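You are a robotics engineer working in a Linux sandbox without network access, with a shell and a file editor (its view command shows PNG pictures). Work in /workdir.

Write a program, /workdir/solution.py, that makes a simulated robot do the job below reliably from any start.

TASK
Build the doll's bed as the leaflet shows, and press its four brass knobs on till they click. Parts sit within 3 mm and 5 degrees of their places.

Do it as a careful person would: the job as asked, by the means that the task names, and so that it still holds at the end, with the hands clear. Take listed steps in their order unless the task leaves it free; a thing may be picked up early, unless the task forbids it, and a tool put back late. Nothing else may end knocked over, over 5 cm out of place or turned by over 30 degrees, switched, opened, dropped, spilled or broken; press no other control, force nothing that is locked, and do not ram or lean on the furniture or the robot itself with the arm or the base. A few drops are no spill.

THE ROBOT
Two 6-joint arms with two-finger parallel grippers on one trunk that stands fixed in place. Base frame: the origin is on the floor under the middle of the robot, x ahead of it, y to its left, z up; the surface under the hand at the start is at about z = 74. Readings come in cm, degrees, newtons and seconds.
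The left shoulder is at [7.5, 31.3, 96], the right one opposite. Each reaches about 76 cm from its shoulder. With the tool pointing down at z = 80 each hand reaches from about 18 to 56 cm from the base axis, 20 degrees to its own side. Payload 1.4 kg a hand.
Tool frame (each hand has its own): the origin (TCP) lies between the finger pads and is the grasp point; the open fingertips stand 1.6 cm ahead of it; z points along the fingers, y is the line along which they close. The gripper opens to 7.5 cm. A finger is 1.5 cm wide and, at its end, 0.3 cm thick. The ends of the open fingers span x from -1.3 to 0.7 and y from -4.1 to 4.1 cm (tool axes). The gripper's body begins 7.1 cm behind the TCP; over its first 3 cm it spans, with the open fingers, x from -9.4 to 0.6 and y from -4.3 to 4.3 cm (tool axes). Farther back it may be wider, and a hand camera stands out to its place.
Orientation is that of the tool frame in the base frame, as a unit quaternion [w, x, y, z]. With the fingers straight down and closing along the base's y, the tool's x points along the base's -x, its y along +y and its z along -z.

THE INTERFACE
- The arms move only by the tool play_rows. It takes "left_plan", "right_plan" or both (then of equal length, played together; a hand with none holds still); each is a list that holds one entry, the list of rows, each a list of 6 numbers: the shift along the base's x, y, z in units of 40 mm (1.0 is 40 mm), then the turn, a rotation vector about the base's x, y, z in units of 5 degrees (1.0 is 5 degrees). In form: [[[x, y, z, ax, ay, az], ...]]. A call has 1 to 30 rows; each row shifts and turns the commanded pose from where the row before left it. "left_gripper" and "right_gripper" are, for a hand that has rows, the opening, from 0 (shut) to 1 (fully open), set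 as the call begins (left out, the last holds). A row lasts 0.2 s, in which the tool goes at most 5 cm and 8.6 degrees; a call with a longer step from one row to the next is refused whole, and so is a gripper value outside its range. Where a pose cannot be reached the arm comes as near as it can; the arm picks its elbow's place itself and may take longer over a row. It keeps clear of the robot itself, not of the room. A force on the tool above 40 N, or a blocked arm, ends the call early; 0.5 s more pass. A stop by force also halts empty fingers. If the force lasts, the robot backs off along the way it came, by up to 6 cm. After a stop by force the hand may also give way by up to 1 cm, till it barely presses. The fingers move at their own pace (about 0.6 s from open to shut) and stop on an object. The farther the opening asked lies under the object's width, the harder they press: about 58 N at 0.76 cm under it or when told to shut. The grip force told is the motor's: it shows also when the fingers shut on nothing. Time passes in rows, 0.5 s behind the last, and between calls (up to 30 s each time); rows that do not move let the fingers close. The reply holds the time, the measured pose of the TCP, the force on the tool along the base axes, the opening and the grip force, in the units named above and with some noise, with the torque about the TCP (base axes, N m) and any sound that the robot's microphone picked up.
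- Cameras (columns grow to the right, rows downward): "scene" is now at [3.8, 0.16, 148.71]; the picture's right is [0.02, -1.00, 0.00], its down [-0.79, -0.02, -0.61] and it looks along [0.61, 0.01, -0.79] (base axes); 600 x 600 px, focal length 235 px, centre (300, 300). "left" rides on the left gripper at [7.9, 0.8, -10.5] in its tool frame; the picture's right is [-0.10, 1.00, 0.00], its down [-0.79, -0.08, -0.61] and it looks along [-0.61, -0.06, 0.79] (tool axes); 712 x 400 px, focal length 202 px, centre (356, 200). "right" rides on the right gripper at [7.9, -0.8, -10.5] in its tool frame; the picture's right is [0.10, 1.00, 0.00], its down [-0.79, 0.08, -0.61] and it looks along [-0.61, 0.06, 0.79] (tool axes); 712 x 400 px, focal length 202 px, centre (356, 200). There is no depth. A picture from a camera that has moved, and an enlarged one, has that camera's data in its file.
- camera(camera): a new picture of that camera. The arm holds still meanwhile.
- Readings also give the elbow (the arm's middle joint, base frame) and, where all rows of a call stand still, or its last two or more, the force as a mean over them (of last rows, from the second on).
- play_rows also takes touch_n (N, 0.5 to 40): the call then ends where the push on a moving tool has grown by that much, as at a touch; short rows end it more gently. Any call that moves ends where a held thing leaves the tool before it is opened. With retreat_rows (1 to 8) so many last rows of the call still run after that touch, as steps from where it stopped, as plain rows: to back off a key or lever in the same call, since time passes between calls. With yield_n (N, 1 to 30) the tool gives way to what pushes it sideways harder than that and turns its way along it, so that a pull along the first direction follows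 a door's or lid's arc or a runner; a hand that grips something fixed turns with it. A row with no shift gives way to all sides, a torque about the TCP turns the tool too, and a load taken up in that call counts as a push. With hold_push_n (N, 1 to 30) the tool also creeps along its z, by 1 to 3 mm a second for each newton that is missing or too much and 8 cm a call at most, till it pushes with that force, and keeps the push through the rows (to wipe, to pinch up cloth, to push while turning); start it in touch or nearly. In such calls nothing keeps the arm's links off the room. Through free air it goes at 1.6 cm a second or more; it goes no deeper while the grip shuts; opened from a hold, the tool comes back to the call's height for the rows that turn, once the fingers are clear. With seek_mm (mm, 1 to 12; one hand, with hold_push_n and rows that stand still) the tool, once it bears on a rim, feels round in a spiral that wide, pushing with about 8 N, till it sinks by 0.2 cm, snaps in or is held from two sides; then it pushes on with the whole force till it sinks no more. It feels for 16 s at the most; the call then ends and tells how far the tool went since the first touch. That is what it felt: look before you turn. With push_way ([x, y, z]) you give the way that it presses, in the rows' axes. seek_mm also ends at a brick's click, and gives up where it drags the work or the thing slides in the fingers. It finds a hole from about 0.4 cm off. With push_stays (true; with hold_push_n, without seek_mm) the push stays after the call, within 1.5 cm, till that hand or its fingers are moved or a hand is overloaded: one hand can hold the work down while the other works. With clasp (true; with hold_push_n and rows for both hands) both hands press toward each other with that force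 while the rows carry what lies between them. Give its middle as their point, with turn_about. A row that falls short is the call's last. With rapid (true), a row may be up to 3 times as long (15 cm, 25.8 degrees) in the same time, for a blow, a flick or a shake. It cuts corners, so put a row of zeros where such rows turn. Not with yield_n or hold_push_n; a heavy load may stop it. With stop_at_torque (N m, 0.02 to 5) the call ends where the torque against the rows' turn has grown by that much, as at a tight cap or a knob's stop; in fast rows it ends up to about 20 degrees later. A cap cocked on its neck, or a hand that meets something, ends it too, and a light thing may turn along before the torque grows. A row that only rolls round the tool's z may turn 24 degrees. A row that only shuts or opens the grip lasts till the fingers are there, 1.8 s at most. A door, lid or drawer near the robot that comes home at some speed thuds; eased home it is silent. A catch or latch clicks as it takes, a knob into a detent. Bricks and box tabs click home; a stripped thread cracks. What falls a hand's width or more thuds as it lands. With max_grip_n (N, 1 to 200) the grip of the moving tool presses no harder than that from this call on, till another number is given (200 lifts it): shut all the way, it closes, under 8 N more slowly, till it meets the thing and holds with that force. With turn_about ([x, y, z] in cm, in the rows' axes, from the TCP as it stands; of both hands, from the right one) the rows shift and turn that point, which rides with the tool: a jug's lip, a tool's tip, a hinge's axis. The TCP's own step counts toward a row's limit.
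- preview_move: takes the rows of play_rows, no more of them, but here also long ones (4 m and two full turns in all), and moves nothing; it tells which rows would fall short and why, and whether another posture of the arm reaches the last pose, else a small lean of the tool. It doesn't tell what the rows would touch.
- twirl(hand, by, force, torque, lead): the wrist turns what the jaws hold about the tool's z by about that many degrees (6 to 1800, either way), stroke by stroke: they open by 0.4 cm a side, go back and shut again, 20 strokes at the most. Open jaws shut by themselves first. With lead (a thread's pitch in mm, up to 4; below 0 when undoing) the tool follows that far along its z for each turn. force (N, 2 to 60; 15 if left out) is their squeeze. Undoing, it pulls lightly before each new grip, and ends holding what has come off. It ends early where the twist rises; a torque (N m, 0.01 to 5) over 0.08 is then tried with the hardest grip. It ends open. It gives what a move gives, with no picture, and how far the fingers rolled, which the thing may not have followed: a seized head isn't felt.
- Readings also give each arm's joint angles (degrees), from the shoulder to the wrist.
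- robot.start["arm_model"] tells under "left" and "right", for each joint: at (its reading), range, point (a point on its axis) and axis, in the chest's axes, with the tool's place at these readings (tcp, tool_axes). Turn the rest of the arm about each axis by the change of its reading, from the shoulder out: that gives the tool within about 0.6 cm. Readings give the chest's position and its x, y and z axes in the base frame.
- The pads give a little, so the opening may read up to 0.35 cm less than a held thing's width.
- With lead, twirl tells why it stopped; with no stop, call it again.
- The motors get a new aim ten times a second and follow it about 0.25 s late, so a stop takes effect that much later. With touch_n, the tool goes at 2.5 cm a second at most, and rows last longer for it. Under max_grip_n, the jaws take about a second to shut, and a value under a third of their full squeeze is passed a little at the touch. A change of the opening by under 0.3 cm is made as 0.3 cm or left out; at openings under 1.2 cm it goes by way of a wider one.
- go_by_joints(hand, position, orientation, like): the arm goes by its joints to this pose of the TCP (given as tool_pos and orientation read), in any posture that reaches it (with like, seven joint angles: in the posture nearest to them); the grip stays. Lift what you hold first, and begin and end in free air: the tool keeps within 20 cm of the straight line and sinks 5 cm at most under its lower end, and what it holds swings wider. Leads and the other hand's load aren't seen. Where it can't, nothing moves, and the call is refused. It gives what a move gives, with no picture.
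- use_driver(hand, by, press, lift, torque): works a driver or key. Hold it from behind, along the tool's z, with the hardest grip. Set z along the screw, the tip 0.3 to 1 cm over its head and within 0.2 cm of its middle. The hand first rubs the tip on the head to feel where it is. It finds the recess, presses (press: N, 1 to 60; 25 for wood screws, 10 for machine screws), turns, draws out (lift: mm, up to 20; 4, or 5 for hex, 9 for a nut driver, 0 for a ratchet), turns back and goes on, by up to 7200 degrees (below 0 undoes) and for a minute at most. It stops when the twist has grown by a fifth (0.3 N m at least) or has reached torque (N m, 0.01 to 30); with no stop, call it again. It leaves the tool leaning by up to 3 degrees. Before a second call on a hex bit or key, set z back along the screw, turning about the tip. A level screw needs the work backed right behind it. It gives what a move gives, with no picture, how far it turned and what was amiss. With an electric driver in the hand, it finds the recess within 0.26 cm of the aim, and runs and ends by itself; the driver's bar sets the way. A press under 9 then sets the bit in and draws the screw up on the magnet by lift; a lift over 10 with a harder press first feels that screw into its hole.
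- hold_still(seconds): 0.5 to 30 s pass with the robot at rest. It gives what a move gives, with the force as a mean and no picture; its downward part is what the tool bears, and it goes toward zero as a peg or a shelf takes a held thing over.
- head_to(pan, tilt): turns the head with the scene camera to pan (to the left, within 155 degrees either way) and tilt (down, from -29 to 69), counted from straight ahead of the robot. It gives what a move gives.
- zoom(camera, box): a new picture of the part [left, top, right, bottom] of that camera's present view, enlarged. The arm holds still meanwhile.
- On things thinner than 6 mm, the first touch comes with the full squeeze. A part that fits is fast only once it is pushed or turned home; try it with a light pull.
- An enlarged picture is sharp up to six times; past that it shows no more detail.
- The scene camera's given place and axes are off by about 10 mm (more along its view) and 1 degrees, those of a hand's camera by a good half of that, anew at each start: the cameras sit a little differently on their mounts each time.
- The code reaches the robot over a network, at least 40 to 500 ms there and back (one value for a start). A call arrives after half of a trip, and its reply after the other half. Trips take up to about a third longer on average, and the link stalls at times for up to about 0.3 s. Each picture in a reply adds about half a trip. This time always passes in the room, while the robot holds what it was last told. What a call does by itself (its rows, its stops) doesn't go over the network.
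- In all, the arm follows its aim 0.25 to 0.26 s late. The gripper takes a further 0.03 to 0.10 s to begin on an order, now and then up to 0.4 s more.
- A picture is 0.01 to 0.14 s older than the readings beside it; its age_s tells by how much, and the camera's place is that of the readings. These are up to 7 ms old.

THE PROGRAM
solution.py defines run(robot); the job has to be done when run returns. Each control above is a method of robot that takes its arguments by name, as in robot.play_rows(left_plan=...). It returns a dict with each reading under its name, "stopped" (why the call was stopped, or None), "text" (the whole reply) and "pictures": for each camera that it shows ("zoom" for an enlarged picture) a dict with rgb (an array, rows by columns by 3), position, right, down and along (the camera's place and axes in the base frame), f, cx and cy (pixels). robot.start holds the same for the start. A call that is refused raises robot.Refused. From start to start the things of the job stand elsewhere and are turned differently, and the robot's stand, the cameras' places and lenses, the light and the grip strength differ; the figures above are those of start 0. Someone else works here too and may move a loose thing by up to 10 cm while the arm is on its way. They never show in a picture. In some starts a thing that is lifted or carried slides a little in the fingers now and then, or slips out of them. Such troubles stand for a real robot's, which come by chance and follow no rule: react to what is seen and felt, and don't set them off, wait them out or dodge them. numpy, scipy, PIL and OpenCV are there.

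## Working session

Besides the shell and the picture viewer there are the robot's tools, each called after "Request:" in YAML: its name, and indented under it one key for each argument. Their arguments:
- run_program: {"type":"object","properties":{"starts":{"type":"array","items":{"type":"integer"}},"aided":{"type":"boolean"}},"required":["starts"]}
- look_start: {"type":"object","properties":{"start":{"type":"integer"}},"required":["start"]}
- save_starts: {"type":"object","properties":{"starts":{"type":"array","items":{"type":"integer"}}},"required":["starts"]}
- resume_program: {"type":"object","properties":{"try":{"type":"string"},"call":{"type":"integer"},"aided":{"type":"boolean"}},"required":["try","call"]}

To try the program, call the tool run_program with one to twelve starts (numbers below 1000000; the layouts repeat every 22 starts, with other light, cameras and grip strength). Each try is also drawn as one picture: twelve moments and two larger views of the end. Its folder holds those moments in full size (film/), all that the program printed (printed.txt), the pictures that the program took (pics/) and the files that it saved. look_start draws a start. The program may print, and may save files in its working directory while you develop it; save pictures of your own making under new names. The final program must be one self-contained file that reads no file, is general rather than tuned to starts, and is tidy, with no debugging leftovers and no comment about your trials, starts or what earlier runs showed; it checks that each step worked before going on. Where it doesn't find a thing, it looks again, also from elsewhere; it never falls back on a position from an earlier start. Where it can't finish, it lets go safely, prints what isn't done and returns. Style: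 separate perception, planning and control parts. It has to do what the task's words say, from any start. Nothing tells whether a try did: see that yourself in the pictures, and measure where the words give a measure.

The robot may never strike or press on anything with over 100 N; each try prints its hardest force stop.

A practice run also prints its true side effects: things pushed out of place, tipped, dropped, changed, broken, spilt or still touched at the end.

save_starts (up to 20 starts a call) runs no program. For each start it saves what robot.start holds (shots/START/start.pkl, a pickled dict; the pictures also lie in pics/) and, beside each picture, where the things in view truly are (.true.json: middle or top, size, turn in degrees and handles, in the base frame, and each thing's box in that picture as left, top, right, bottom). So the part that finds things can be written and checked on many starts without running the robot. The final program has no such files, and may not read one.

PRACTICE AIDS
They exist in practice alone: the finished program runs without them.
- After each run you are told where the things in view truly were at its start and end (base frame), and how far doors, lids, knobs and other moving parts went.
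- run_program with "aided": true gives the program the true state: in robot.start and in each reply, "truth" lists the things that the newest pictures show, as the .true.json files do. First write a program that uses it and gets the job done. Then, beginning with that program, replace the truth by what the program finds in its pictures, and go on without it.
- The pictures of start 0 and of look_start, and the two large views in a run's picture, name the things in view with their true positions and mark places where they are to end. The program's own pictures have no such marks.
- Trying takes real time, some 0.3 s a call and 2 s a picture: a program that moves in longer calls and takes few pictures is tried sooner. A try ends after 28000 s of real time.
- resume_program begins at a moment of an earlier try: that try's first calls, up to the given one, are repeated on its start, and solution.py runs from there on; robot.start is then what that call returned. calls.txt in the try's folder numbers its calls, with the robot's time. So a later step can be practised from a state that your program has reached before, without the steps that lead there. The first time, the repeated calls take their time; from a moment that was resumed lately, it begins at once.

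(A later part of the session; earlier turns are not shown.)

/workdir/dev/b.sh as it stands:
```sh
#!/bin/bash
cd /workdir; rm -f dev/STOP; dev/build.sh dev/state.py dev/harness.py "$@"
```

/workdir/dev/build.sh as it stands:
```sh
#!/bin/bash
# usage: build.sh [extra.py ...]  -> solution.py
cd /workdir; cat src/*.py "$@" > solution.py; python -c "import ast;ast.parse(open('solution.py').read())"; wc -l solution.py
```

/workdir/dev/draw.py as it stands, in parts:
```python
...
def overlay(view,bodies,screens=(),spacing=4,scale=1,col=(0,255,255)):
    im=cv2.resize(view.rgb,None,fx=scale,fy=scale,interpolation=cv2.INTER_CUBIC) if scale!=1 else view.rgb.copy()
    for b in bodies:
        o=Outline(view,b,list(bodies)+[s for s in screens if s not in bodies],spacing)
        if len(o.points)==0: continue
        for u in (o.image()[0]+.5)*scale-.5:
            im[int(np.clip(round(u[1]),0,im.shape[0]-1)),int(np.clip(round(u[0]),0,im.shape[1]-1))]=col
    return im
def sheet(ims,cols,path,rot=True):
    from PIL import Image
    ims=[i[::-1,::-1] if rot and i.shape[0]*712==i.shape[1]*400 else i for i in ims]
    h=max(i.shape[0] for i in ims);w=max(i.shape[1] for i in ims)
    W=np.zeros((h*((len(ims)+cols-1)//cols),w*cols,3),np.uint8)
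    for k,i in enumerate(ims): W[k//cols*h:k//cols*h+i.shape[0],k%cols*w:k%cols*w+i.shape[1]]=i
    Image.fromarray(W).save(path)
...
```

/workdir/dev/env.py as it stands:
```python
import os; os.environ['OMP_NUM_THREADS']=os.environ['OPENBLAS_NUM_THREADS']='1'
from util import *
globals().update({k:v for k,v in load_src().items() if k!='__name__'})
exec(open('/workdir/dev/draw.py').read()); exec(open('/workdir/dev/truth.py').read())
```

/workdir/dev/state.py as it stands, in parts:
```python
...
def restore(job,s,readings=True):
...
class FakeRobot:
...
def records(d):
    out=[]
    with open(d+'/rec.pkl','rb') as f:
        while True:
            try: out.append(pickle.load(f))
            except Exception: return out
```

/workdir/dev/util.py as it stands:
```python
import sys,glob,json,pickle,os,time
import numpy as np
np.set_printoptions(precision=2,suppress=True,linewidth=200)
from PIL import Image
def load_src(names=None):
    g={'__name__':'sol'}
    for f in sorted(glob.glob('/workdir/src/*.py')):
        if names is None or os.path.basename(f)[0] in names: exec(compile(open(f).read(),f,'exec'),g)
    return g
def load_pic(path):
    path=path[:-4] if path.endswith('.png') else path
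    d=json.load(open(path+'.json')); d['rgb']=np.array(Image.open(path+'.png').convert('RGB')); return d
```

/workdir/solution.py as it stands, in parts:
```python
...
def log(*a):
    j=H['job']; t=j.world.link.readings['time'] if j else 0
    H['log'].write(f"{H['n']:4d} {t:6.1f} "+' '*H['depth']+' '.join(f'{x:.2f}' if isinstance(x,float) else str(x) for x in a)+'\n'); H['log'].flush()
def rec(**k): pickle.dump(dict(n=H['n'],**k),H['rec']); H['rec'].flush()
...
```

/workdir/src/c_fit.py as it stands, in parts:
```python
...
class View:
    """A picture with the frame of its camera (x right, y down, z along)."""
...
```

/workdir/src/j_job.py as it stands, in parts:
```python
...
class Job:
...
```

Request:
run_program:
  starts: [0,1,3,4,7,2,5,8,14,17,12,9]
  aided: true

```text
start 0: the program ran to its end; ended at 231 s after 172 calls; force stops 0; side effects: bed foot is still touched; picture: runs/012_start0/film.png
truly, at the start (base frame, cm): short bed end middle [53.3, -15.5, 81.5], turned 13.0 degrees; side rail middle [47.5, 20.5, 76.4], turned 0.0 degrees; side rail middle [47.5, 25.2, 76.4], turned 0.0 degrees; bed slat middle [36.5, 39.1, 75.6], turned -90.0 degrees; bed slat middle [39.7, 36.0, 75.6], turned -90.0 degrees; bed slat middle [45.3, 42.6, 75.6], turned -89.0 degrees; bed slat middle [57.4, 34.8, 75.6], turned -9.0 degrees; bed slat middle [59.9, 45.9, 75.0], turned -176.0 degrees; tall heart panel middle [48.5, -36.0, 81.0], turned -90.0 degrees; short heart panel middle [48.5, -31.0, 78.5], turned -90.0 degrees; bed knob middle [45.7, -14.6, 76.0], turned -1.0 degrees; bed knob middle [34.6, -20.9, 76.0], turned 122.0 degrees; bed knob middle [37.4, -5.6, 76.0], turned -112.0 degrees; bed knob middle [44.5, -46.8,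 75.4], turned -81.0 degrees; panel holder middle [48.5, -33.5, 76.3], turned -90.0 degrees; green felt board middle [49.0, 0.0, 74.4], turned -90.0 degrees
truly, at the end (base frame, cm): short bed end middle [41.1, -16.9, 81.7], turned 90.0 degrees; side rail middle [47.5, 20.5, 76.4], turned 0.0 degrees; side rail middle [47.5, 25.2, 76.4], turned 0.0 degrees; bed slat middle [36.5, 39.1, 75.6], turned -90.0 degrees; bed slat middle [39.7, 36.0, 75.6], turned -90.0 degrees; bed slat middle [45.3, 42.6, 75.6], turned -89.0 degrees; bed slat middle [57.4, 34.8, 75.6], turned -9.0 degrees; bed slat middle [59.9, 45.9, 75.0], turned -176.0 degrees; tall heart panel middle [48.5, -36.0, 81.0], turned -90.0 degrees; short heart panel middle [48.5, -31.0, 78.5], turned -90.0 degrees; bed knob middle [36.7, -35.5, 76.0], turned -6.0 degrees; bed knob middle [33.9, -40.4, 76.0], turned 151.0 degrees; bed knob middle [33.8, -26.3, 76.0], turned 168.0 degrees; bed knob middle [44.5, -46.8, 75.4], turned -81.0 degrees; panel holder middle [48.5, -33.5, 76.3], turned -90.0 degrees; green felt board middle [49.0, 0.0, 74.4], turned -90.0 degrees
stopped calls 172 pics 79 real 796 cpu 23

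start 1: the program ran to its end; ended at 232 s after 190 calls; force stops 0; side effects: none; picture: runs/012_start1/film.png
truly, at the start (base frame, cm): short bed end middle [60.4, -25.1, 81.5], turned -85.0 degrees; side rail middle [52.5, 15.5, 76.4], turned 0.0 degrees; side rail middle [52.5, 20.2, 76.4], turned 0.0 degrees; bed slat middle [37.3, 31.8, 75.6], turned -112.0 degrees; bed slat middle [44.7, 31.0, 75.6], turned -90.0 degrees; bed slat middle [49.9, 31.0, 75.6], turned -90.0 degrees; bed slat middle [55.1, 31.0, 75.6], turned -90.0 degrees; bed slat middle [67.7, 29.1, 75.6], turned 85.0 degrees; tall heart panel middle [53.5, -41.0, 81.0], turned -90.0 degrees; short heart panel middle [53.5, -36.0, 78.5], turned -90.0 degrees; bed knob middle [41.4, -14.7, 76.0], turned 25.0 degrees; bed knob middle [34.4, -41.1, 75.1], turned 84.0 degrees; bed knob middle [56.9, -16.8, 76.0], turned 53.0 degrees; bed knob middle [44.5, -28.5, 76.0], turned 48.0 degrees; panel holder middle [53.5, -38.5, 76.3], turned -90.0 degrees
truly, at the end (base frame, cm): short bed end middle [46.2, -18.9, 81.5], turned -90.0 degrees; side rail middle [52.5, 15.5, 76.4], turned 0.0 degrees; side rail middle [52.5, 20.2, 76.4], turned 0.0 degrees; bed slat middle [37.3, 31.8, 75.6], turned -112.0 degrees; bed slat middle [44.7, 31.0, 75.6], turned -90.0 degrees; bed slat middle [49.9, 31.0, 75.6], turned -90.0 degrees; bed slat middle [55.1, 31.0, 75.6], turned -90.0 degrees; bed slat middle [67.7, 29.1, 75.6], turned 85.0 degrees; tall heart panel middle [53.5, -41.0, 81.0], turned -90.0 degrees; short heart panel middle [53.5, -36.0, 78.5], turned -90.0 degrees; bed knob middle [40.5, -45.5, 76.0], turned -151.0 degrees; bed knob middle [34.4, -41.1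, 75.1], turned 84.0 degrees; bed knob middle [40.3, -34.7, 76.0], turned -102.0 degrees; bed knob middle [44.6, -28.6, 76.0], turned -41.0 degrees; green felt board middle [54.0, -5.0, 74.4], turned -90.0 degrees; panel holder middle [53.5, -38.5, 76.3], turned -90.0 degrees
stopped calls 190 pics 88 real 694 cpu 25

start 3: the program ran to its end; ended at 231 s after 82 calls; force stops 0; side effects: bed head tipped; picture: runs/012_start3/film.png
truly, at the start (base frame, cm): short bed end middle [56.2, -9.0, 81.5], turned 179.0 degrees; side rail middle [52.5, 25.5, 76.4], turned 0.0 degrees; side rail middle [52.5, 30.2, 76.4], turned 0.0 degrees; bed slat middle [36.9, 46.6, 75.6], turned -91.0 degrees; bed slat middle [44.8, 8.6, 75.6], turned -78.0 degrees; bed slat middle [56.2, 10.3, 75.6], turned 153.0 degrees; bed slat middle [58.0, 40.7, 75.6], turned 76.0 degrees; bed slat middle [68.1, 40.3, 75.6], turned -50.0 degrees; tall heart panel middle [53.5, -31.0, 81.0], turned -90.0 degrees; short heart panel middle [53.5, -26.0, 78.5], turned -90.0 degrees; bed knob middle [45.0, -11.4, 76.0], turned 76.0 degrees; bed knob middle [38.3, -8.5, 76.0], turned -92.0 degrees; bed knob middle [40.8, -33.7, 76.0], turned -62.0 degrees; bed knob middle [49.8, -36.2, 76.0], turned -149.0 degrees; tall bed end middle [61.0, 18.5, 83.5], turned -90.0 degrees; green felt board middle [54.0, 5.0, 74.4], turned -90.0 degrees
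truly, at the end (base frame, cm): short bed end middle [56.2, -9.0, 81.5], turned 179.0 degrees; side rail middle [52.5, 25.5, 76.4], turned 0.0 degrees; side rail middle [52.5, 30.2, 76.4], turned 0.0 degrees; bed slat middle [36.9, 46.6, 75.6], turned -91.0 degrees; bed slat middle [47.3, 42.1, 75.6], turned 50.0 degrees; bed slat middle [42.8, 20.2, 75.6], turned 173.0 degrees; bed slat middle [58.0, 40.7, 75.6], turned 76.0 degrees; bed slat middle [68.1, 40.3, 75.6], turned -50.0 degrees; tall heart panel middle [53.5, -31.0, 81.0], turned -90.0 degrees; short heart panel middle [53.5, -26.0, 78.5], turned -90.0 degrees; bed knob middle [39.1, -21.1, 76.0], turned 147.0 degrees; bed knob middle [38.6, -26.1, 76.0], turned -153.0 degrees; bed knob middle [40.7, -33.7, 76.0], turned -151.0 degrees; bed knob middle [49.9, -36.3, 76.0], turned -59.0 degrees; panel holder middle [53.5, -28.5, 76.3], turned -90.0 degrees
stopped calls 82 pics 27 real 616 cpu 76

start 4: the program ran to its end; ended at 231 s after 168 calls; force stops 0; side effects: bed rail is still touched; picture: runs/012_start4/film.png
truly, at the start (base frame, cm): short bed end middle [39.7, -21.5, 81.5], turned 15.0 degrees; side rail middle [47.5, 10.5, 76.4], turned 0.0 degrees; side rail middle [47.5, 15.2, 76.4], turned 0.0 degrees; bed slat middle [36.4, 32.2, 75.6], turned 82.0 degrees; bed slat middle [36.6, 2.2, 75.6], turned -140.0 degrees; bed slat middle [42.0, 30.9, 75.6], turned -96.0 degrees; bed slat middle [63.1, 25.9, 75.6], turned -128.0 degrees; bed slat middle [55.3, 26.0, 75.6], turned -90.0 degrees; tall heart panel middle [48.5, -46.0, 81.0], turned -90.0 degrees; short heart panel middle [48.5, -41.0, 78.5], turned -90.0 degrees; bed knob middle [33.6, -50.8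, 76.0], turned -90.0 degrees; bed knob middle [37.7, -55.9, 75.1], turned 76.0 degrees; bed knob middle [28.8, -17.1, 75.1], turned 173.0 degrees; bed knob middle [31.6, -27.8, 76.0], turned -25.0 degrees; green felt board middle [49.0, -10.0, 74.4], turned -90.0 degrees; tall bed end middle [56.0, 3.5, 83.5], turned -90.0 degrees
truly, at the end (base frame, cm): short bed end middle [41.7, -25.4, 81.5], turned 90.0 degrees; side rail middle [47.3, -11.8, 82.2], turned 91.0 degrees; side rail middle [47.5, 15.2, 76.4], turned 0.0 degrees; bed slat middle [36.4, 32.2, 75.6], turned 82.0 degrees; bed slat middle [34.2, -38.7, 75.6], turned -103.0 degrees; bed slat middle [42.0, 30.9, 75.6], turned -96.0 degrees; bed slat middle [63.1, 25.9, 75.6], turned -128.0 degrees; bed slat middle [55.3, 26.0, 75.6], turned -90.0 degrees; tall heart panel middle [48.5, -46.0, 81.0], turned -90.0 degrees; short heart panel middle [48.5, -41.0, 78.5], turned -90.0 degrees; bed knob middle [28.8, -17.1, 75.1], turned 173.0 degrees; bed knob middle [39.5, -49.4, 76.0], turned 112.0 degrees; green felt board middle [49.0, -10.0, 74.4], turned -90.0 degrees; tall bed end middle [41.4, 1.6, 83.5], turned -90.0 degrees; panel holder middle [48.5, -43.5, 76.3], turned -90.0 degrees; doll bed leaflet middle [83.4, -10.7, 87.3], turned -78.0 degrees
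stopped calls 168 pics 69 real 762 cpu 23

start 7: the program ran to its end; ended at 230 s after 150 calls; force stops 0; side effects: bed knob on the floor; bed rail is still touched; picture: runs/012_start7/film.png
truly, at the start (base frame, cm): short bed end middle [50.0, -21.5, 81.5], turned -90.0 degrees; side rail middle [51.3, -3.8, 76.4], turned -131.0 degrees; side rail middle [51.7, 24.9, 76.4], turned 7.0 degrees; bed slat middle [34.2, 4.9, 75.6], turned 63.0 degrees; bed slat middle [63.2, 37.8, 75.6], turned 93.0 degrees; bed slat middle [35.7, 39.3, 75.6], turned 64.0 degrees; bed slat middle [42.7, 19.5, 75.6], turned -177.0 degrees; bed slat middle [55.3, 36.0, 75.6], turned -90.0 degrees; tall heart panel middle [48.5, -36.0, 81.0], turned -90.0 degrees; short heart panel middle [48.5, -31.0, 78.5], turned -90.0 degrees; bed knob middle [29.4, -20.3, 75.1], turned 12.0 degrees; bed knob middle [29.0, -43.0, 75.1], turned 137.0 degrees; bed knob middle [37.0, -14.5, 76.0], turned -150.0 degrees; bed knob middle [50.8, -47.7, 75.1], turned -106.0 degrees; tall bed end middle [56.0, 13.5, 83.5], turned -90.0 degrees; panel holder middle [48.5, -33.5, 76.3], turned -90.0 degrees
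truly, at the end (base frame, cm): short bed end middle [40.2, -19.3, 81.5], turned -91.0 degrees; side rail middle [46.5, -6.0, 83.2], turned -91.0 degrees; side rail middle [51.2, 25.2, 76.4], turned 7.0 degrees; bed slat middle [44.6, 37.5, 75.6], turned -114.0 degrees; bed slat middle [62.9, 37.9, 75.6], turned 92.0 degrees; bed slat middle [35.4, 39.7, 75.6], turned 63.0 degrees; bed slat middle [42.2, 19.8, 75.6], turned -177.0 degrees; bed slat middle [54.9, 36.2, 75.6], turned -91.0 degrees; tall heart panel middle [47.2, -35.7, 81.0], turned -91.0 degrees; short heart panel middle [47.4, -30.7, 78.5], turned -91.0 degrees; bed knob middle [33.1, -40.8, 76.0], turned -132.0 degrees; bed knob middle [33.4, -25.8, 76.0], turned 167.0 degrees; green felt board middle [48.3, 0.3, 74.4], turned -91.0 degrees; tall bed end middle [40.5, 7.2, 83.5], turned -90.0 degrees; panel holder middle [47.4, -33.2, 76.3], turned -91.0 degrees; doll bed leaflet middle [83.4, -0.1, 87.3], turned -82.0 degrees
stopped calls 150 pics 57 real 779 cpu 20

start 2: the program ran to its end; ended at 231 s after 167 calls; force stops 0; side effects: bed knob is still touched; picture: runs/012_start2/film.png
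truly, at the start (base frame, cm): short bed end middle [60.2, -22.0, 81.5], turned 5.0 degrees; side rail middle [52.5, 15.5, 76.4], turned 0.0 degrees; side rail middle [52.5, 20.2, 76.4], turned 0.0 degrees; bed slat middle [39.5, 31.0, 75.6], turned -90.0 degrees; bed slat middle [48.2, 40.8, 74.7], turned 176.0 degrees; bed slat middle [49.9, 31.0, 75.6], turned -90.0 degrees; bed slat middle [55.1, 31.0, 75.6], turned -90.0 degrees; bed slat middle [68.2, 34.7, 75.6], turned -23.0 degrees; tall heart panel middle [53.5, -41.0, 81.0], turned -90.0 degrees; short heart panel middle [53.5, -36.0, 78.5], turned -90.0 degrees; bed knob middle [41.0, 9.0, 76.0], turned 104.0 degrees; bed knob middle [39.9, -16.2, 76.0], turned 84.0 degrees; bed knob middle [50.9, -3.3, 76.0], turned -44.0 degrees; bed knob middle [37.9, -12.0, 76.0], turned -18.0 degrees; panel holder middle [53.5, -38.5, 76.3], turned -90.0 degrees; green felt board middle [54.0, -5.0, 74.4], turned -90.0 degrees
truly, at the end (base frame, cm): short bed end middle [60.2, -22.0, 81.5], turned 5.0 degrees; side rail middle [52.5, 15.5, 76.4], turned 0.0 degrees; side rail middle [52.5, 20.2, 76.4], turned 0.0 degrees; bed slat middle [39.5, 31.0, 75.6], turned -90.0 degrees; bed slat middle [49.9, 31.0, 75.6], turned -90.0 degrees; bed slat middle [55.1, 31.0, 75.6], turned -90.0 degrees; bed slat middle [68.2, 34.7, 75.6], turned -23.0 degrees; tall heart panel middle [53.5, -41.0, 81.0], turned -90.0 degrees; short heart panel middle [53.5, -36.0, 78.5], turned -90.0 degrees; bed knob middle [37.8, 4.9, 92.8], turned -73.0 degrees; bed knob middle [54.8, 5.0, 92.8], turned -133.0 degrees; bed knob middle [50.8, -3.4, 76.0], turned -133.0 degrees; bed knob middle [37.9, -12.1, 76.0], turned -108.0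 degrees; tall bed end middle [46.3, 4.9, 83.6], turned -90.0 degrees; green felt board middle [54.0, -5.0, 74.4], turned -90.0 degrees; doll bed leaflet middle [86.9, -3.1, 87.3], turned -90.0 degrees
stopped calls 167 pics 64 real 720 cpu 19

start 5: the program ran to its end; ended at 231 s after 165 calls; force stops 0; side effects: bed knob is still touched; picture: runs/012_start5/film.png
truly, at the start (base frame, cm): short bed end middle [48.9, 0.0, 81.5], turned 10.0 degrees; side rail middle [49.6, 34.5, 76.4], turned -177.0 degrees; side rail middle [47.5, 40.2, 76.4], turned 0.0 degrees; bed slat middle [34.3, 56.3, 75.6], turned 89.0 degrees; bed slat middle [39.7, 51.0, 75.6], turned -90.0 degrees; bed slat middle [34.5, 24.4, 75.6], turned 100.0 degrees; bed slat middle [50.1, 51.0, 75.6], turned -90.0 degrees; tall heart panel middle [48.5, -21.0, 81.0], turned -90.0 degrees; short heart panel middle [48.5, -16.0, 78.5], turned -90.0 degrees; bed knob middle [41.2, 1.1, 76.0], turned 51.0 degrees; bed knob middle [58.7, -0.7, 76.0], turned -164.0 degrees; bed knob middle [34.8, 9.1, 76.0], turned -169.0 degrees; bed knob middle [43.3, -31.1, 75.1], turned -12.0 degrees; panel holder middle [48.5, -18.5, 76.3], turned -90.0 degrees; tall bed end middle [56.0, 28.5, 83.5], turned -90.0 degrees; green felt board middle [49.0, 15.0, 74.4], turned -90.0 degrees
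truly, at the end (base frame, cm): short bed end middle [48.9, 0.0, 81.5], turned 10.0 degrees; side rail middle [49.6, 34.5, 76.4], turned -177.0 degrees; side rail middle [47.5, 40.2, 76.4], turned 0.0 degrees; bed slat middle [34.3, 56.3, 75.6], turned 89.0 degrees; bed slat middle [39.7, 51.0, 75.6], turned -90.0 degrees; bed slat middle [34.8, -14.1, 75.6], turned 77.0 degrees; bed slat middle [50.1, 51.0, 75.6], turned -90.0 degrees; bed slat middle [61.9, 57.9, 75.6], turned 60.0 degrees; tall heart panel middle [48.5, -21.0, 81.0], turned -90.0 degrees; short heart panel middle [48.5, -16.0, 78.5], turned -90.0 degrees; bed knob middle [33.0, 19.0, 92.8], turned 105.0 degrees; bed knob middle [58.6, -0.4, 76.0], turned 106.0 degrees; bed knob middle [58.9, 20.7, 76.0], turned -73.0 degrees; bed knob middle [34.9, -26.3, 80.9], turned -113.0 degrees; panel holder middle [48.5, -18.5, 76.3], turned -90.0 degrees; tall bed end middle [41.5, 19.0, 83.5], turned -90.0 degrees
stopped calls 165 pics 68 real 724 cpu 20

start 8: the program ran to its end; ended at 230 s after 189 calls; force stops 0; side effects: bed head tipped; picture: runs/012_start8/film.png
truly, at the start (base frame, cm): short bed end middle [49.0, -35.7, 81.5], turned -164.0 degrees; side rail middle [47.5, -16.9, 76.4], turned -15.0 degrees; side rail middle [47.5, 5.2, 76.4], turned 0.0 degrees; bed slat middle [32.2, 25.8, 75.4], turned -118.0 degrees; bed slat middle [37.2, -3.5, 75.6], turned -161.0 degrees; bed slat middle [44.6, 17.5, 75.6], turned 95.0 degrees; bed slat middle [53.6, 17.6, 75.6], turned 75.0 degrees; bed slat middle [61.0, 16.6, 75.6], turned 98.0 degrees; tall heart panel middle [48.5, -56.0, 81.0], turned -90.0 degrees; short heart panel middle [48.5, -51.0,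 78.5], turned -90.0 degrees; bed knob middle [29.3, -21.5, 75.1], turned 100.0 degrees; bed knob middle [38.9, -34.2, 76.0], turned 47.0 degrees; bed knob middle [35.7, -27.4, 76.0], turned 23.0 degrees; green felt board middle [49.0, -20.0, 74.4], turned -90.0 degrees; tall bed end middle [56.0, -6.5, 83.5], turned -90.0 degrees; panel holder middle [48.5, -53.5, 76.3], turned -90.0 degrees
truly, at the end (base frame, cm): short bed end middle [49.0, -35.7, 81.5], turned -164.0 degrees; side rail middle [46.1, -22.7, 75.5], turned -18.0 degrees; side rail middle [47.6, 7.7, 75.5], turned -1.0 degrees; bed slat middle [32.2, 25.8, 75.4], turned -118.0 degrees; bed slat middle [34.4, -48.6, 75.6], turned 78.0 degrees; bed slat middle [44.6, 17.5, 75.6], turned 95.0 degrees; bed slat middle [53.6, 17.6, 75.6], turned 75.0 degrees; bed slat middle [61.0, 16.6, 75.6], turned 98.0 degrees; tall heart panel middle [48.5, -56.0, 81.0], turned -90.0 degrees; short heart panel middle [48.5, -51.0, 78.5], turned -90.0 degrees; bed knob middle [29.3, -21.5, 75.1], turned 100.0 degrees; bed knob middle [67.0, -15.6, 76.0], turned -174.0 degrees; bed knob middle [50.0, -15.9, 76.0], turned 38.0 degrees; tall bed end middle [58.3, -6.5, 76.8], turned 91.0 degrees; doll bed leaflet middle [81.6, -21.2, 87.3], turned -91.0 degrees
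ok calls 189 pics 76 real 719 cpu 23

start 14: the program ran to its end; ended at 231 s after 186 calls; force stops 0; side effects: bed knob is still touched; picture: runs/012_start14/film.png
truly, at the start (base frame, cm): short bed end middle [53.4, -4.6, 81.5], turned -141.0 degrees; side rail middle [52.5, 30.5, 76.4], turned 0.0 degrees; side rail middle [52.5, 35.2, 76.4], turned 0.0 degrees; bed slat middle [40.5, 20.4, 75.6], turned -33.0 degrees; bed slat middle [43.7, 47.7, 75.6], turned -102.0 degrees; bed slat middle [49.9, 46.0, 75.6], turned -90.0 degrees; bed slat middle [55.1, 46.0, 75.6], turned -90.0 degrees; bed slat middle [67.1, 42.0, 75.6], turned 166.0 degrees; tall heart panel middle [53.5, -26.0, 81.0], turned -90.0 degrees; short heart panel middle [53.5, -21.0, 78.5], turned -90.0 degrees; bed knob middle [58.0, -38.1, 75.1], turned 81.0 degrees; bed knob middle [42.3, 0.8, 76.0], turned 167.0 degrees; bed knob middle [41.4, -9.2, 76.0], turned 110.0 degrees; bed knob middle [40.6, -20.8, 76.0], turned 176.0 degrees; panel holder middle [53.5, -23.5, 76.3], turned -90.0 degrees; tall bed end middle [61.0, 23.5, 83.5], turned -90.0 degrees
truly, at the end (base frame, cm): short bed end middle [53.4, -4.6, 81.5], turned -141.0 degrees; side rail middle [52.5, 30.5, 76.4], turned 0.0 degrees; side rail middle [52.5, 35.2, 76.4], turned 0.0 degrees; bed slat middle [40.5, 20.4, 75.6], turned -33.0 degrees; bed slat middle [43.7, 47.7, 75.6], turned -102.0 degrees; bed slat middle [49.9, 46.0, 75.6], turned -90.0 degrees; bed slat middle [55.1, 46.0, 75.6], turned -90.0 degrees; bed slat middle [67.1, 42.0, 75.6], turned 166.0 degrees; tall heart panel middle [53.5, -26.0, 81.0], turned -90.0 degrees; short heart panel middle [53.5,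 -21.0, 78.5], turned -90.0 degrees; bed knob middle [68.1, 19.1, 76.0], turned 99.0 degrees; bed knob middle [42.2, 0.5, 76.0], turned -104.0 degrees; bed knob middle [37.6, 15.4, 92.9], turned -94.0 degrees; bed knob middle [54.7, 15.2, 93.8], turned -101.0 degrees; tall bed end middle [46.1, 15.3, 83.5], turned -90.0 degrees; green felt board middle [54.0, 10.0, 74.4], turned -90.0 degrees
stopped calls 186 pics 81 real 695 cpu 20

start 17: the program ran to its end; ended at 231 s after 204 calls; force stops 0; side effects: none; picture: runs/012_start17/film.png
truly, at the start (base frame, cm): short bed end middle [63.0, -15.6, 81.5], turned 73.0 degrees; side rail middle [52.5, 20.5, 76.4], turned 0.0 degrees; side rail middle [52.5, 25.2, 76.4], turned 0.0 degrees; bed slat middle [39.5, 36.0, 75.6], turned -90.0 degrees; bed slat middle [44.7, 36.0, 75.6], turned -90.0 degrees; bed slat middle [49.9, 36.0, 75.6], turned -90.0 degrees; bed slat middle [55.1, 36.0, 75.6], turned -90.0 degrees; bed slat middle [65.2, 37.6, 75.6], turned -132.0 degrees; tall heart panel middle [53.5, -36.0, 81.0], turned -90.0 degrees; short heart panel middle [53.5, -31.0, 78.5], turned -90.0 degrees; bed knob middle [42.4, -46.2, 75.1], turned 89.0 degrees; bed knob middle [48.0, -7.0, 76.0], turned 173.0 degrees; bed knob middle [41.5, -20.9, 76.0], turned 101.0 degrees; bed knob middle [48.7, -25.5, 76.0], turned 96.0 degrees; panel holder middle [53.5, -33.5, 76.3], turned -90.0 degrees
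truly, at the end (base frame, cm): short bed end middle [63.0, -15.6, 81.5], turned 73.0 degrees; side rail middle [52.5, 20.5, 76.4], turned 0.0 degrees; side rail middle [52.5, 25.2, 76.4], turned 0.0 degrees; bed slat middle [39.5, 36.0, 75.6], turned -90.0 degrees; bed slat middle [44.7, 36.0, 75.6], turned -90.0 degrees; bed slat middle [49.9, 36.0, 75.6], turned -90.0 degrees; bed slat middle [55.1, 36.0, 75.6], turned -90.0 degrees; bed slat middle [65.2, 37.6, 75.6], turned -132.0 degrees; tall heart panel middle [46.0, 11.4, 87.9], turned -88.0 degrees; short heart panel middle [53.5, -30.9, 78.5], turned -90.0 degrees; bed knob middle [42.4, -46.2, 75.1], turned 89.0 degrees; bed knob middle [48.1, -6.7, 76.0], turned 83.0 degrees; bed knob middle [41.6, -20.8, 76.0], turned 12.0 degrees; bed knob middle [48.8, -25.5, 76.0], turned 7.0 degrees; tall bed end middle [46.1, 11.4, 83.5], turned -88.0 degrees; green felt board middle [54.0, 0.0, 74.4], turned -90.0 degrees
stopped calls 204 pics 92 real 792 cpu 22

start 12: the program ran to its end; ended at 233 s after 142 calls; force stops 0; side effects: bed head panel is still touched; picture: runs/012_start12/film.png
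truly, at the start (base frame, cm): short bed end middle [44.5, -13.7, 81.5], turned 103.0 degrees; side rail middle [52.5, 15.5, 76.4], turned 0.0 degrees; side rail middle [52.5, 20.2, 76.4], turned 0.0 degrees; bed slat middle [37.5, 38.0, 75.6], turned -69.0 degrees; bed slat middle [45.9, 5.5, 75.6], turned 85.0 degrees; bed slat middle [62.5, 40.3, 74.7], turned 0.0 degrees; bed slat middle [63.4, 30.8, 75.6], turned -9.0 degrees; bed slat middle [45.4, 29.6, 75.6], turned 103.0 degrees; tall heart panel middle [53.5, -41.0, 81.0], turned -90.0 degrees; short heart panel middle [53.5, -36.0, 78.5], turned -90.0 degrees; bed knob middle [57.6, -2.5, 76.0], turned -26.0 degrees; bed knob middle [57.0, -15.5, 76.0], turned -13.0 degrees; bed knob middle [36.2, -2.4, 76.0], turned -144.0 degrees; bed knob middle [39.9, -34.7, 76.0], turned -160.0 degrees; panel holder middle [53.5, -38.5, 76.3], turned -90.0 degrees
truly, at the end (base frame, cm): short bed end middle [44.5, -13.7, 81.5], turned 102.0 degrees; side rail middle [52.5, 15.5, 76.4], turned 0.0 degrees; side rail middle [52.5, 20.2, 76.4], turned 0.0 degrees; bed slat middle [45.9, 5.5, 75.6], turned 85.0 degrees; bed slat middle [62.5, 40.3, 74.7], turned 0.0 degrees; bed slat middle [63.4, 30.8, 75.6], turned -9.0 degrees; bed slat middle [45.4, 29.6, 75.6], turned 103.0 degrees; tall heart panel middle [46.7, 4.5, 97.2], turned -90.0 degrees; short heart panel middle [53.5, -36.0, 78.5], turned -90.0 degrees; bed knob middle [57.5, -2.8, 76.0], turned -116.0 degrees; bed knob middle [57.0, -15.6, 76.0], turned -103.0 degrees; bed knob middle [36.3, -2.5, 76.0], turned -55.0 degrees; bed knob middle [40.0, -34.8, 76.0], turned -71.0 degrees; tall bed end middle [46.7, 4.5, 83.5], turned -90.0 degrees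; green felt board middle [54.0, -5.0, 74.4], turned -90.0 degrees
stopped calls 142 pics 62 real 714 cpu 20

start 9: the program ran to its end; ended at 232 s after 193 calls; force stops 0; side effects: bed head panel is still touched; picture: runs/012_start9/film.png
truly, at the start (base frame, cm): short bed end middle [50.6, -16.2, 81.5], turned -105.0 degrees; side rail middle [52.5, 25.5, 76.4], turned 0.0 degrees; side rail middle [52.5, 30.2, 76.4], turned 0.0 degrees; bed slat middle [39.5, 41.0, 75.6], turned -90.0 degrees; bed slat middle [44.7, 41.0, 75.6], turned -90.0 degrees; bed slat middle [42.8, 16.0, 75.6], turned 174.0 degrees; bed slat middle [55.1, 41.0, 75.6], turned -90.0 degrees; bed slat middle [65.5, 48.4, 75.6], turned 44.0 degrees; tall heart panel middle [53.5, -31.0, 81.0], turned -90.0 degrees; short heart panel middle [53.5, -26.0, 78.5], turned -90.0 degrees; bed knob middle [53.8, -1.1, 76.0], turned 159.0 degrees; bed knob middle [40.0, 8.3, 76.0], turned -7.0 degrees; bed knob middle [42.1, -29.1, 76.0], turned -62.0 degrees; bed knob middle [48.6, -40.8, 75.1], turned -115.0 degrees; panel holder middle [53.5, -28.5, 76.3], turned -90.0 degrees; tall bed end middle [61.0, 18.5, 83.5], turned -90.0 degrees
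truly, at the end (base frame, cm): short bed end middle [50.6, -16.2, 81.5], turned -105.0 degrees; side rail middle [52.5, 25.5, 76.4], turned 0.0 degrees; side rail middle [52.5, 30.2, 76.4], turned 0.0 degrees; bed slat middle [39.5, 41.0, 75.6], turned -90.0 degrees; bed slat middle [44.7, 41.0, 75.6], turned -90.0 degrees; bed slat middle [49.2, 39.8, 75.6], turned -95.0 degrees; bed slat middle [55.1, 41.0, 75.6], turned -90.0 degrees; bed slat middle [65.5, 48.4, 75.6], turned 44.0 degrees; tall heart panel middle [46.1, 14.7, 97.5], turned -89.0 degrees; short heart panel middle [53.5, -26.0, 78.5], turned -90.0 degrees; bed knob middle [53.7, -1.3, 76.0], turned -111.0 degrees; bed knob middle [39.9, 8.0, 76.0], turned -97.0 degrees; bed knob middle [42.0, -29.1, 76.0], turned -151.0 degrees; bed knob middle [48.6, -40.8, 75.1], turned -115.0 degrees; tall bed end middle [46.0, 14.8, 83.5], turned -89.0 degrees; green felt board middle [54.0, 5.0, 74.4], turned -90.0 degrees
stopped calls 193 pics 90 real 767 cpu 24
```

```bash
cd /workdir
grep -h -E "SETBACK|!!" runs/012_*/log.txt | cut -c13-150 | sed 's/^ *//' | sort | uniq -c | sort -rn | head -30; grep -v " mv " runs/012_start1/log.txt | cut -c1-210 | sed -n '1,200p' | awk 'NR>38' | head -90
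```

```text
      7 SETBACK the short end isn't in its place
      5 !! play_rows None heard: snap
      4 !! play_rows None heard: thud
      3 SETBACK the tall panel isn't in its place
      2 SETBACK the far knob of the tall end isn't in its place
      1 SETBACK the tall panel doesn't go in
      1 SETBACK the slat isn't where it was
      1 SETBACK the knob isn't where it was
      1 !! play_rows stopped in row 3 (right hand): the arm was blocked; the commanded pose is now the measured one stops so far: 1 | stopped in
      1 !! play_rows None stops so far: 1
      1 !! play_rows None right hand out of reach, approached as far as the arm can: row 4 (row 4: the arm is stretched; short by 2.6 cm and 5.
      1 !! play_rows None right hand out of reach, approached as far as the arm can: row 1 (row 1: the arm is stretched; short by 2.4 cm and 5.0 
      1 !! play_rows None heard: thud | stops so far: 1
  46   93.3    FIT#9 v1 q0.82 | tool 0.30,0.5  0.1s
  46   93.3   inspect True tall end (61.13,7.53,74.90 y-0.8 t0.0) moved 0.29,0 T[61.0, 8.5, 83.5] y-90.0 t0 d[-0.13  0.97 -0.05]
  46   93.3   room 5.00 1.40
  47   95.8   steer [-1.  -1.   0.9 -0.3 -0.3  0.  -1.  -1.   0.8]
  48   97.1   steered 1 [ 0.2  0.   0.7 -0.   0.   0.   0.4  0.   0.7]
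  49   98.1   grip 0.00 -> 2.17
  54  102.4    FIT#10 v3 q0.85 | tall end 0.25,0.4 q0.88/365 (45.10,7.87,75.59 y-1.5 t2.6) | bed 0.00,0.0 | tool 0.60,0.4  0.4s
  54  102.4   study off [-1.38  0.6   0.44 -1.37  0.75  0.94] T[45.3, 8.5, 84.2] y-91.0 t3 d[-0.17  0.78 -0.03]
  54  102.4   steer [ 4.6 -7.5 -2.3  0.1 -2.8 -0.1  4.6 -9.4 -6.4]
  59  109.7   steered 5 [ 0.4  0.2  0.6  0.   0.8  0.   0.4  0.3 -0.4]
  62  109.7    FIT#11 v3 q0.85 | tall end 0.09,0.4 q0.89/340 (46.47,7.23,75.10 y-0.6 t1.2) | bed 0.00,0.0 | tool 0.06,0.1  0.4s
  62  109.7   study off [-0.    0.06  0.19 -0.    0.04  0.22] T[46.3, 7.9, 83.7] y-90.0 t1 d[-0.19  0.85 -0.05]
  62  109.7   room 5.00 1.40
  63  111.7   grip 5.00 -> 4.97
  67  113.7    FIT#12 v3 q0.83 | tall end 0.03,0.1 q0.82/568 (46.43,7.20,74.90 y-0.8 t0.0) | bed 0.01,0.0 | tool 0.01,0.1  0.5s
  67  113.7   CONFIRM True tall end (46.43,7.20,74.90 y-0.8 t0.0) slot (46.47,7.18,74.90 y-0.7 t0.0) T[46.3, 8.0, 83.5] y-90.0 t0 d[-0.13  0.8  -0.05]
  67  113.7 ----
  67  113.7  MOVE short end (60.31,-26.32,74.90 y5.1 t0.0) -> short end (46.07,-19.80,74.90 y-0.8 t0.0) right cost 1.3 rough False lean 15
  70  123.3    FIT#13 v1 q0.86 | tool 0.17,0.3  0.1s
  70  123.3   inspect True short end (60.17,-26.13,74.90 y4.5 t0.0) moved 0.24,1 T[60.4, -25.1, 81.5] y-85.0 t0 d[ 0.23  1.03 -0.05]
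  70  123.3   room 5.00 1.40
  71  125.8   steer [-0.4 -0.6  0.6 -0.2 -0.2  0.  -0.3 -0.6  0.6]
  72  127.3   grip 0.00 -> 2.17
  77  131.9    FIT#14 v3 q0.87 | short end 0.11,0.4 q0.89/418 (45.50,-19.67,76.89 y-0.4 t1.1) | bed 0.37,0.4 | tool 0.11,0.3  0.4s
  77  131.9   study off [-0.52  0.03  1.91 -0.52 -0.07  2.08] T[45.8, -18.8, 83.6] y-90.0 t1 d[0.2  0.79 0.06] T[45.8, -18.8, 83.6] y-90.0 t1 d[ -0.64 -26.14   0.05]
  81  134.5    FIT#15 v3 q0.87 | short end 0.09,0.4 q0.90/388 (45.49,-19.88,75.16 y-1.2 t1.0) | bed 0.03,0.0 | tool 0.03,0.1  0.4s
  81  134.5   study off [-0.53 -0.23  0.18 -0.53 -0.17  0.34] T[45.8, -19.0, 81.8] y-90.0 t1 d[ 0.22  0.81 -0.01] T[45.8, -19.0, 81.8] y-90.0 t1 d[ -0.64 -26.31  -1.75]
  81  134.5   steer [ 4.4  6.4 -0.1  0.   0.8 -0.   4.4  4.8 -1.4]
  89  145.4   steered 8 [ 0.9 -0.9  0.3  0.  -0.7  0.   0.9 -1.4 -0. ]
  92  145.4    FIT#16 v3 q0.87 | short end 0.05,0.1 q0.88/392 (45.96,-19.68,75.00 y-1.1 t0.5) | bed 0.03,0.0 | tool 0.04,0.2  0.3s
  92  145.4   study off [-0.07 -0.05  0.07 -0.07 -0.    0.12] T[46.2, -18.8, 81.7] y-90.0 t1 d[0.21 0.84 0.05] T[46.2, -18.8, 81.7] y-90.0 t1 d[ -0.23 -26.14  -1.85]
  92  145.4   room 5.00 1.40
  93  147.3   grip 5.00 -> 4.97
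  97  149.4    FIT#17 v3 q0.87 | short end 0.27,0.5 q0.79/878 (45.89,-19.64,74.90 y-1.3 t0.0) | bed 0.26,0.9 | tool 0.06,0.1  0.5s
  97  149.4   CONFIRM False short end (45.89,-19.64,74.90 y-1.3 t0.0) slot (45.65,-19.37,74.90 y-2.0 t0.0) T[46.1, -18.9, 81.5] y-91.0 t0 d[ 0.21  0.74 -0.05]
  97  149.4   SETBACK the short end isn't in its place
  97  149.4 ----
  97  149.4  MOVE short end (45.89,-19.64,74.90 y-1.3 t0.0) -> short end (45.65,-19.37,74.90 y-2.0 t0.0) right cost 1.2 rough False lean 0
  99  152.3    FIT#18 v1 q0.86 | tool 0.12,0.3  0.2s
  99  152.3   inspect True short end (45.81,-19.63,74.90 y-1.3 t0.0) moved 0.08,0 T[46.1, -18.9, 81.5] y-91.0 t0 d[ 0.29  0.73 -0.05]
  99  152.3   room 5.00 1.40
 100  154.8   steer [ 0.4  0.1 -0.2  0.  -0.1 -0.   0.4  0.1 -0.1]
 101  156.4   grip 0.00 -> 2.16
 106  159.6    FIT#19 v3 q0.87 | short end 0.13,0.6 q0.87/446 (44.75,-19.47,76.50 y-1.8 t1.3) | bed 0.28,1.0 | tool 0.09,0.2  0.3s
 106  159.6   study off [-1.27  0.1   1.47 -1.26  0.28  1.74] T[45.1, -18.7, 83.1] y-91.0 t2 d[ 0.19  0.75 -0.05] T[45.1, -18.7, 83.1] y-91.0 t2 d[ -1.33 -26.02  -0.45]
 110  162.2    FIT#20 v3 q0.87 | short end 0.14,0.2 q0.86/471 (46.24,-19.62,75.13 y-1.0 t0.3) | bed 0.03,0.0 | tool 0.05,0.2  0.3s
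 110  162.2   study off [0.21 0.01 0.26 0.21 0.05 0.2 ] T[46.4, -18.8, 81.9] y-90.0 t0 d[0.2  0.83 0.12] T[46.4, -18.8, 81.9] y-90.0 t0 d[ -0.04 -26.15  -1.65]
 110  162.2   steer [-1.8 -0.4 -0.8 -0.  -0.1 -0.  -1.8 -1.3 -0.2]
 111  164.3   steered 1 [-0.6  0.3 -0.4 -0.   0.1 -0.  -0.6 -0.  -0.3]
 114  164.3    FIT#21 v3 q0.88 | short end 0.16,0.2 q0.87/464 (46.02,-19.65,75.25 y-0.9 t0.1) | bed 0.02,0.0 | tool 0.01,0.0  0.4s
 114  164.3   study off [-0.01  0.02  0.33 -0.01  0.02  0.36] T[46.3, -18.9, 81.9] y-90.0 t1 d[0.27 0.76 0.  ] T[46.3, -18.9, 81.9] y-90.0 t1 d[ -0.13 -26.23  -1.65]
 114  164.3   steer [ 0.1 -0.5 -1.4 -0.  -0.1 -0.   0.1 -0.7 -1.6]
 119  171.5   steered 5 [ 0.1 -0.2 -0.5 -0.  -0.1 -0.   0.1 -0.1 -0.8]
 122  171.5    FIT#22 v3 q0.88 | short end 0.07,0.0 q0.86/462 (46.08,-19.64,75.11 y-0.9 t0.1) | bed 0.03,0.0 | tool 0.03,0.1  0.4s
 122  171.5   study off [0.04 0.   0.2  0.04 0.   0.22] T[46.3, -18.9, 81.8] y-90.0 t1 d[0.21 0.74 0.04] T[46.3, -18.9, 81.8] y-90.0 t1 d[ -0.14 -26.25  -1.75]
 122  171.5   room 5.00 1.40
 123  173.5   grip 5.00 -> 4.96
 127  175.5    FIT#23 v3 q0.86 | short end 0.31,1.1 q0.81/683 (46.04,-19.70,74.90 y-0.5 t0.0) | bed 0.15,0.7 | tool 0.02,0.1  0.5s
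 127  175.5   CONFIRM False short end (46.04,-19.70,74.90 y-0.5 t0.0) slot (45.66,-19.50,74.90 y-1.8 t0.0) T[46.3, -18.9, 81.5] y-90.0 t0 d[ 0.26  0.8  -0.05]
 127  175.5   SETBACK the short end isn't in its place
 127  175.5 ----
 127  175.5  MOVE short end (46.04,-19.70,74.90 y-0.5 t0.0) -> short end (45.66,-19.50,74.90 y-1.8 t0.0) right cost 1.2 rough False lean 0
 129  177.9    FIT#24 v1 q0.86 | tool 0.06,0.1  0.2s
 129  177.9   inspect True short end (45.91,-19.67,74.90 y-0.4 t0.0) moved 0.13,0 T[46.3, -18.9, 81.5] y-90.0 t0 d[ 0.39  0.77 -0.05]
 129  177.9   room 5.00 1.40
 130  180.3   steer [1.2 0.5 1.  0.3 0.2 0.  1.2 0.5 1. ]
 131  181.6   steered 1 [0.1 0.2 0.7 0.1 0.1 0.  0.1 0.2 0.6]
 132  182.8   grip 0.00 -> 2.16
 137  186.2    FIT#25 v3 q0.87 | short end 0.16,0.4 q0.87/445 (45.03,-19.68,76.60 y-1.8 t1.2) | bed 0.20,0.8 | tool 0.06,0.1  0.4s
 137  186.2   study off [-0.99 -0.13  1.58 -0.98  0.06  1.82] T[45.4, -18.9, 83.2] y-91.0 t2 d[ 0.23  0.74 -0.05] T[45.4, -18.9, 83.2] y-91.0 t2 d[ -1.03 -26.24  -0.35]
 141  188.8    FIT#26 v3 q0.87 | short end 0.02,0.0 q0.87/469 (45.81,-19.60,75.33 y-0.9 t0.1) | bed 0.01,0.0 | tool 0.04,0.1  0.4s
 141  188.8   study off [-0.21  0.06  0.42 -0.21  0.07  0.44] T[46.0, -18.8, 82.0] y-90.0 t0 d[0.17 0.79 0.02] T[46.0, -18.8, 82.0] y-90.0 t0 d[ -0.43 -26.13  -1.55]
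 141  188.8   steer [ 1.8 -1.8 -2.1  0.  -0.5 -0.   1.8 -1.9 -2.3]
 144  193.6   steered 3 [ 0.3  0.3  0.1  0.  -0.1  0.   0.3 -0.3  0.1]
 147  193.6    FIT#27 v3 q0.88 | short end 0.01,0.0 q0.87/475 (45.97,-19.57,75.07 y-0.9 t0.0) | bed 0.02,0.0 | tool 0.06,0.1  0.4s
 147  193.6   study off [-0.06  0.12  0.17 -0.06  0.12  0.17] T[46.2, -18.8, 81.7] y-90.0 t0 d[ 0.23  0.77 -0.02] T[46.2, -18.8, 81.7] y-90.0 t0 d[ -0.24 -26.11  -1.85]
 147  193.6   steer [ 0.5 -3.4  0.   0.  -0.8 -0.   0.5 -3.4 -0. ]
 148  195.8   steered 1 [ 0.2 -0.8 -0.3  0.  -0.3 -0.   0.2 -0.7 -0.2]
 151  195.8    FIT#28 v3 q0.88 | short end 0.01,0.0 q0.88/463 (46.02,-19.69,75.08 y-0.9 t0.3) | bed 0.01,0.0 | tool 0.03,0.1  0.4s
 151  195.8   study off [-0.01 -0.01  0.19 -0.01 -0.01  0.17] T[46.2, -18.8, 81.7] y-90.0 t0 d[ 0.19  0.86 -0.03] T[46.2, -18.8, 81.7] y-90.0 t0 d[ -0.24 -26.12  -1.85]
 151  195.8   room 5.00 1.40
 152  197.9   grip 5.00 -> 4.96
 156  199.9    FIT#29 v3 q0.87 | short end 0.25,0.5 q0.83/719 (45.98,-19.69,74.90 y-1.0 t0.0) | bed 0.16,0.7 | tool 0.06,0.1  0.5s
 156  199.9   CONFIRM False short end (45.98,-19.69,74.90 y-1.0 t0.0) slot (45.67,-19.52,74.90 y-1.8 t0.0) T[46.2, -18.9, 81.5] y-90.0 t0 d[ 0.22  0.79 -0.05]
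 156  199.9   SETBACK the short end isn't in its place
 156  199.9 ----
 156  199.9  MOVE short end (45.98,-19.69,74.90 y-1.0 t0.0) -> short end (45.67,-19.52,74.90 y-1.8 t0.0) right cost 1.2 rough False lean 0
 158  202.3    FIT#30 v1 q0.86 | tool 0.04,0.1  0.2s
 158  202.3   inspect True short end (45.88,-19.68,74.90 y-1.0 t0.0) moved 0.10,0 T[46.2, -18.9, 81.5] y-90.0 t0 d[ 0.32  0.78 -0.05]
 158  202.3   room 5.00 1.40
```

```bash
cd /workdir; cat > dev/rp.py <<'E'
import sys; sys.path.insert(0,'/workdir/dev')
from env import *
exec(open('/workdir/dev/state.py').read())
class Run:
    def __init__(s,name):
        s.d='/workdir/runs/'+name; s.st=pickle.load(open(s.d+'/start.pkl','rb')); s.R=records(s.d); s.job=Job(FakeRobot(s.st)); s.W=s.job.world
        s.files=[f for f in sorted(glob.glob(s.d+'/pics/*.png'),key=lambda f:int(os.path.basename(f).split('_')[0])) if not os.path.basename(f).startswith('000')]
        s.cams={'scene':s.W.scene,**{a.side:a.camera for a in s.W.arms}}; s.fits={r['k']:r for r in s.R if r['t']=='fit'}
    def view(s,cam,i,meta=None): return View({**load_pic(s.files[i]),**(meta or {})},s.cams[cam])
    def at(s,k,when='before'):
        r=s.fits[k]; restore(s.job,r[when]); W=s.W; arm={a.side:a for a in W.arms}.get(r['arm'])
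        return [s.view(*v) for v in r['views'] if v[1] is not None],arm,{(W.bed if t=='bed' else W.parts[t]):b for t,b in r['suspects'].items() if t is not None and when=='before'}
    def draw(s,V,scale=1): return [overlay(v,s.W.things+[s.W.board],s.W.screens,4,scale) for v in V]
if __name__=='__main__':
    r=Run(sys.argv[1]); ims=[]
    for k in sys.argv[2:]:
        k,*sel=k.split(':'); V,a,S=r.at(int(k.rstrip('b')),'before' if k[-1]=='b' else 'after'); ims+=r.draw([V[int(i)] for i in sel] if sel else V)
    sheet(ims,2 if len(ims)!=3 else 3,'/tmp/l.png')
E
python dev/rp.py 012_start1 17 16:2
```

```text
(no output)
```

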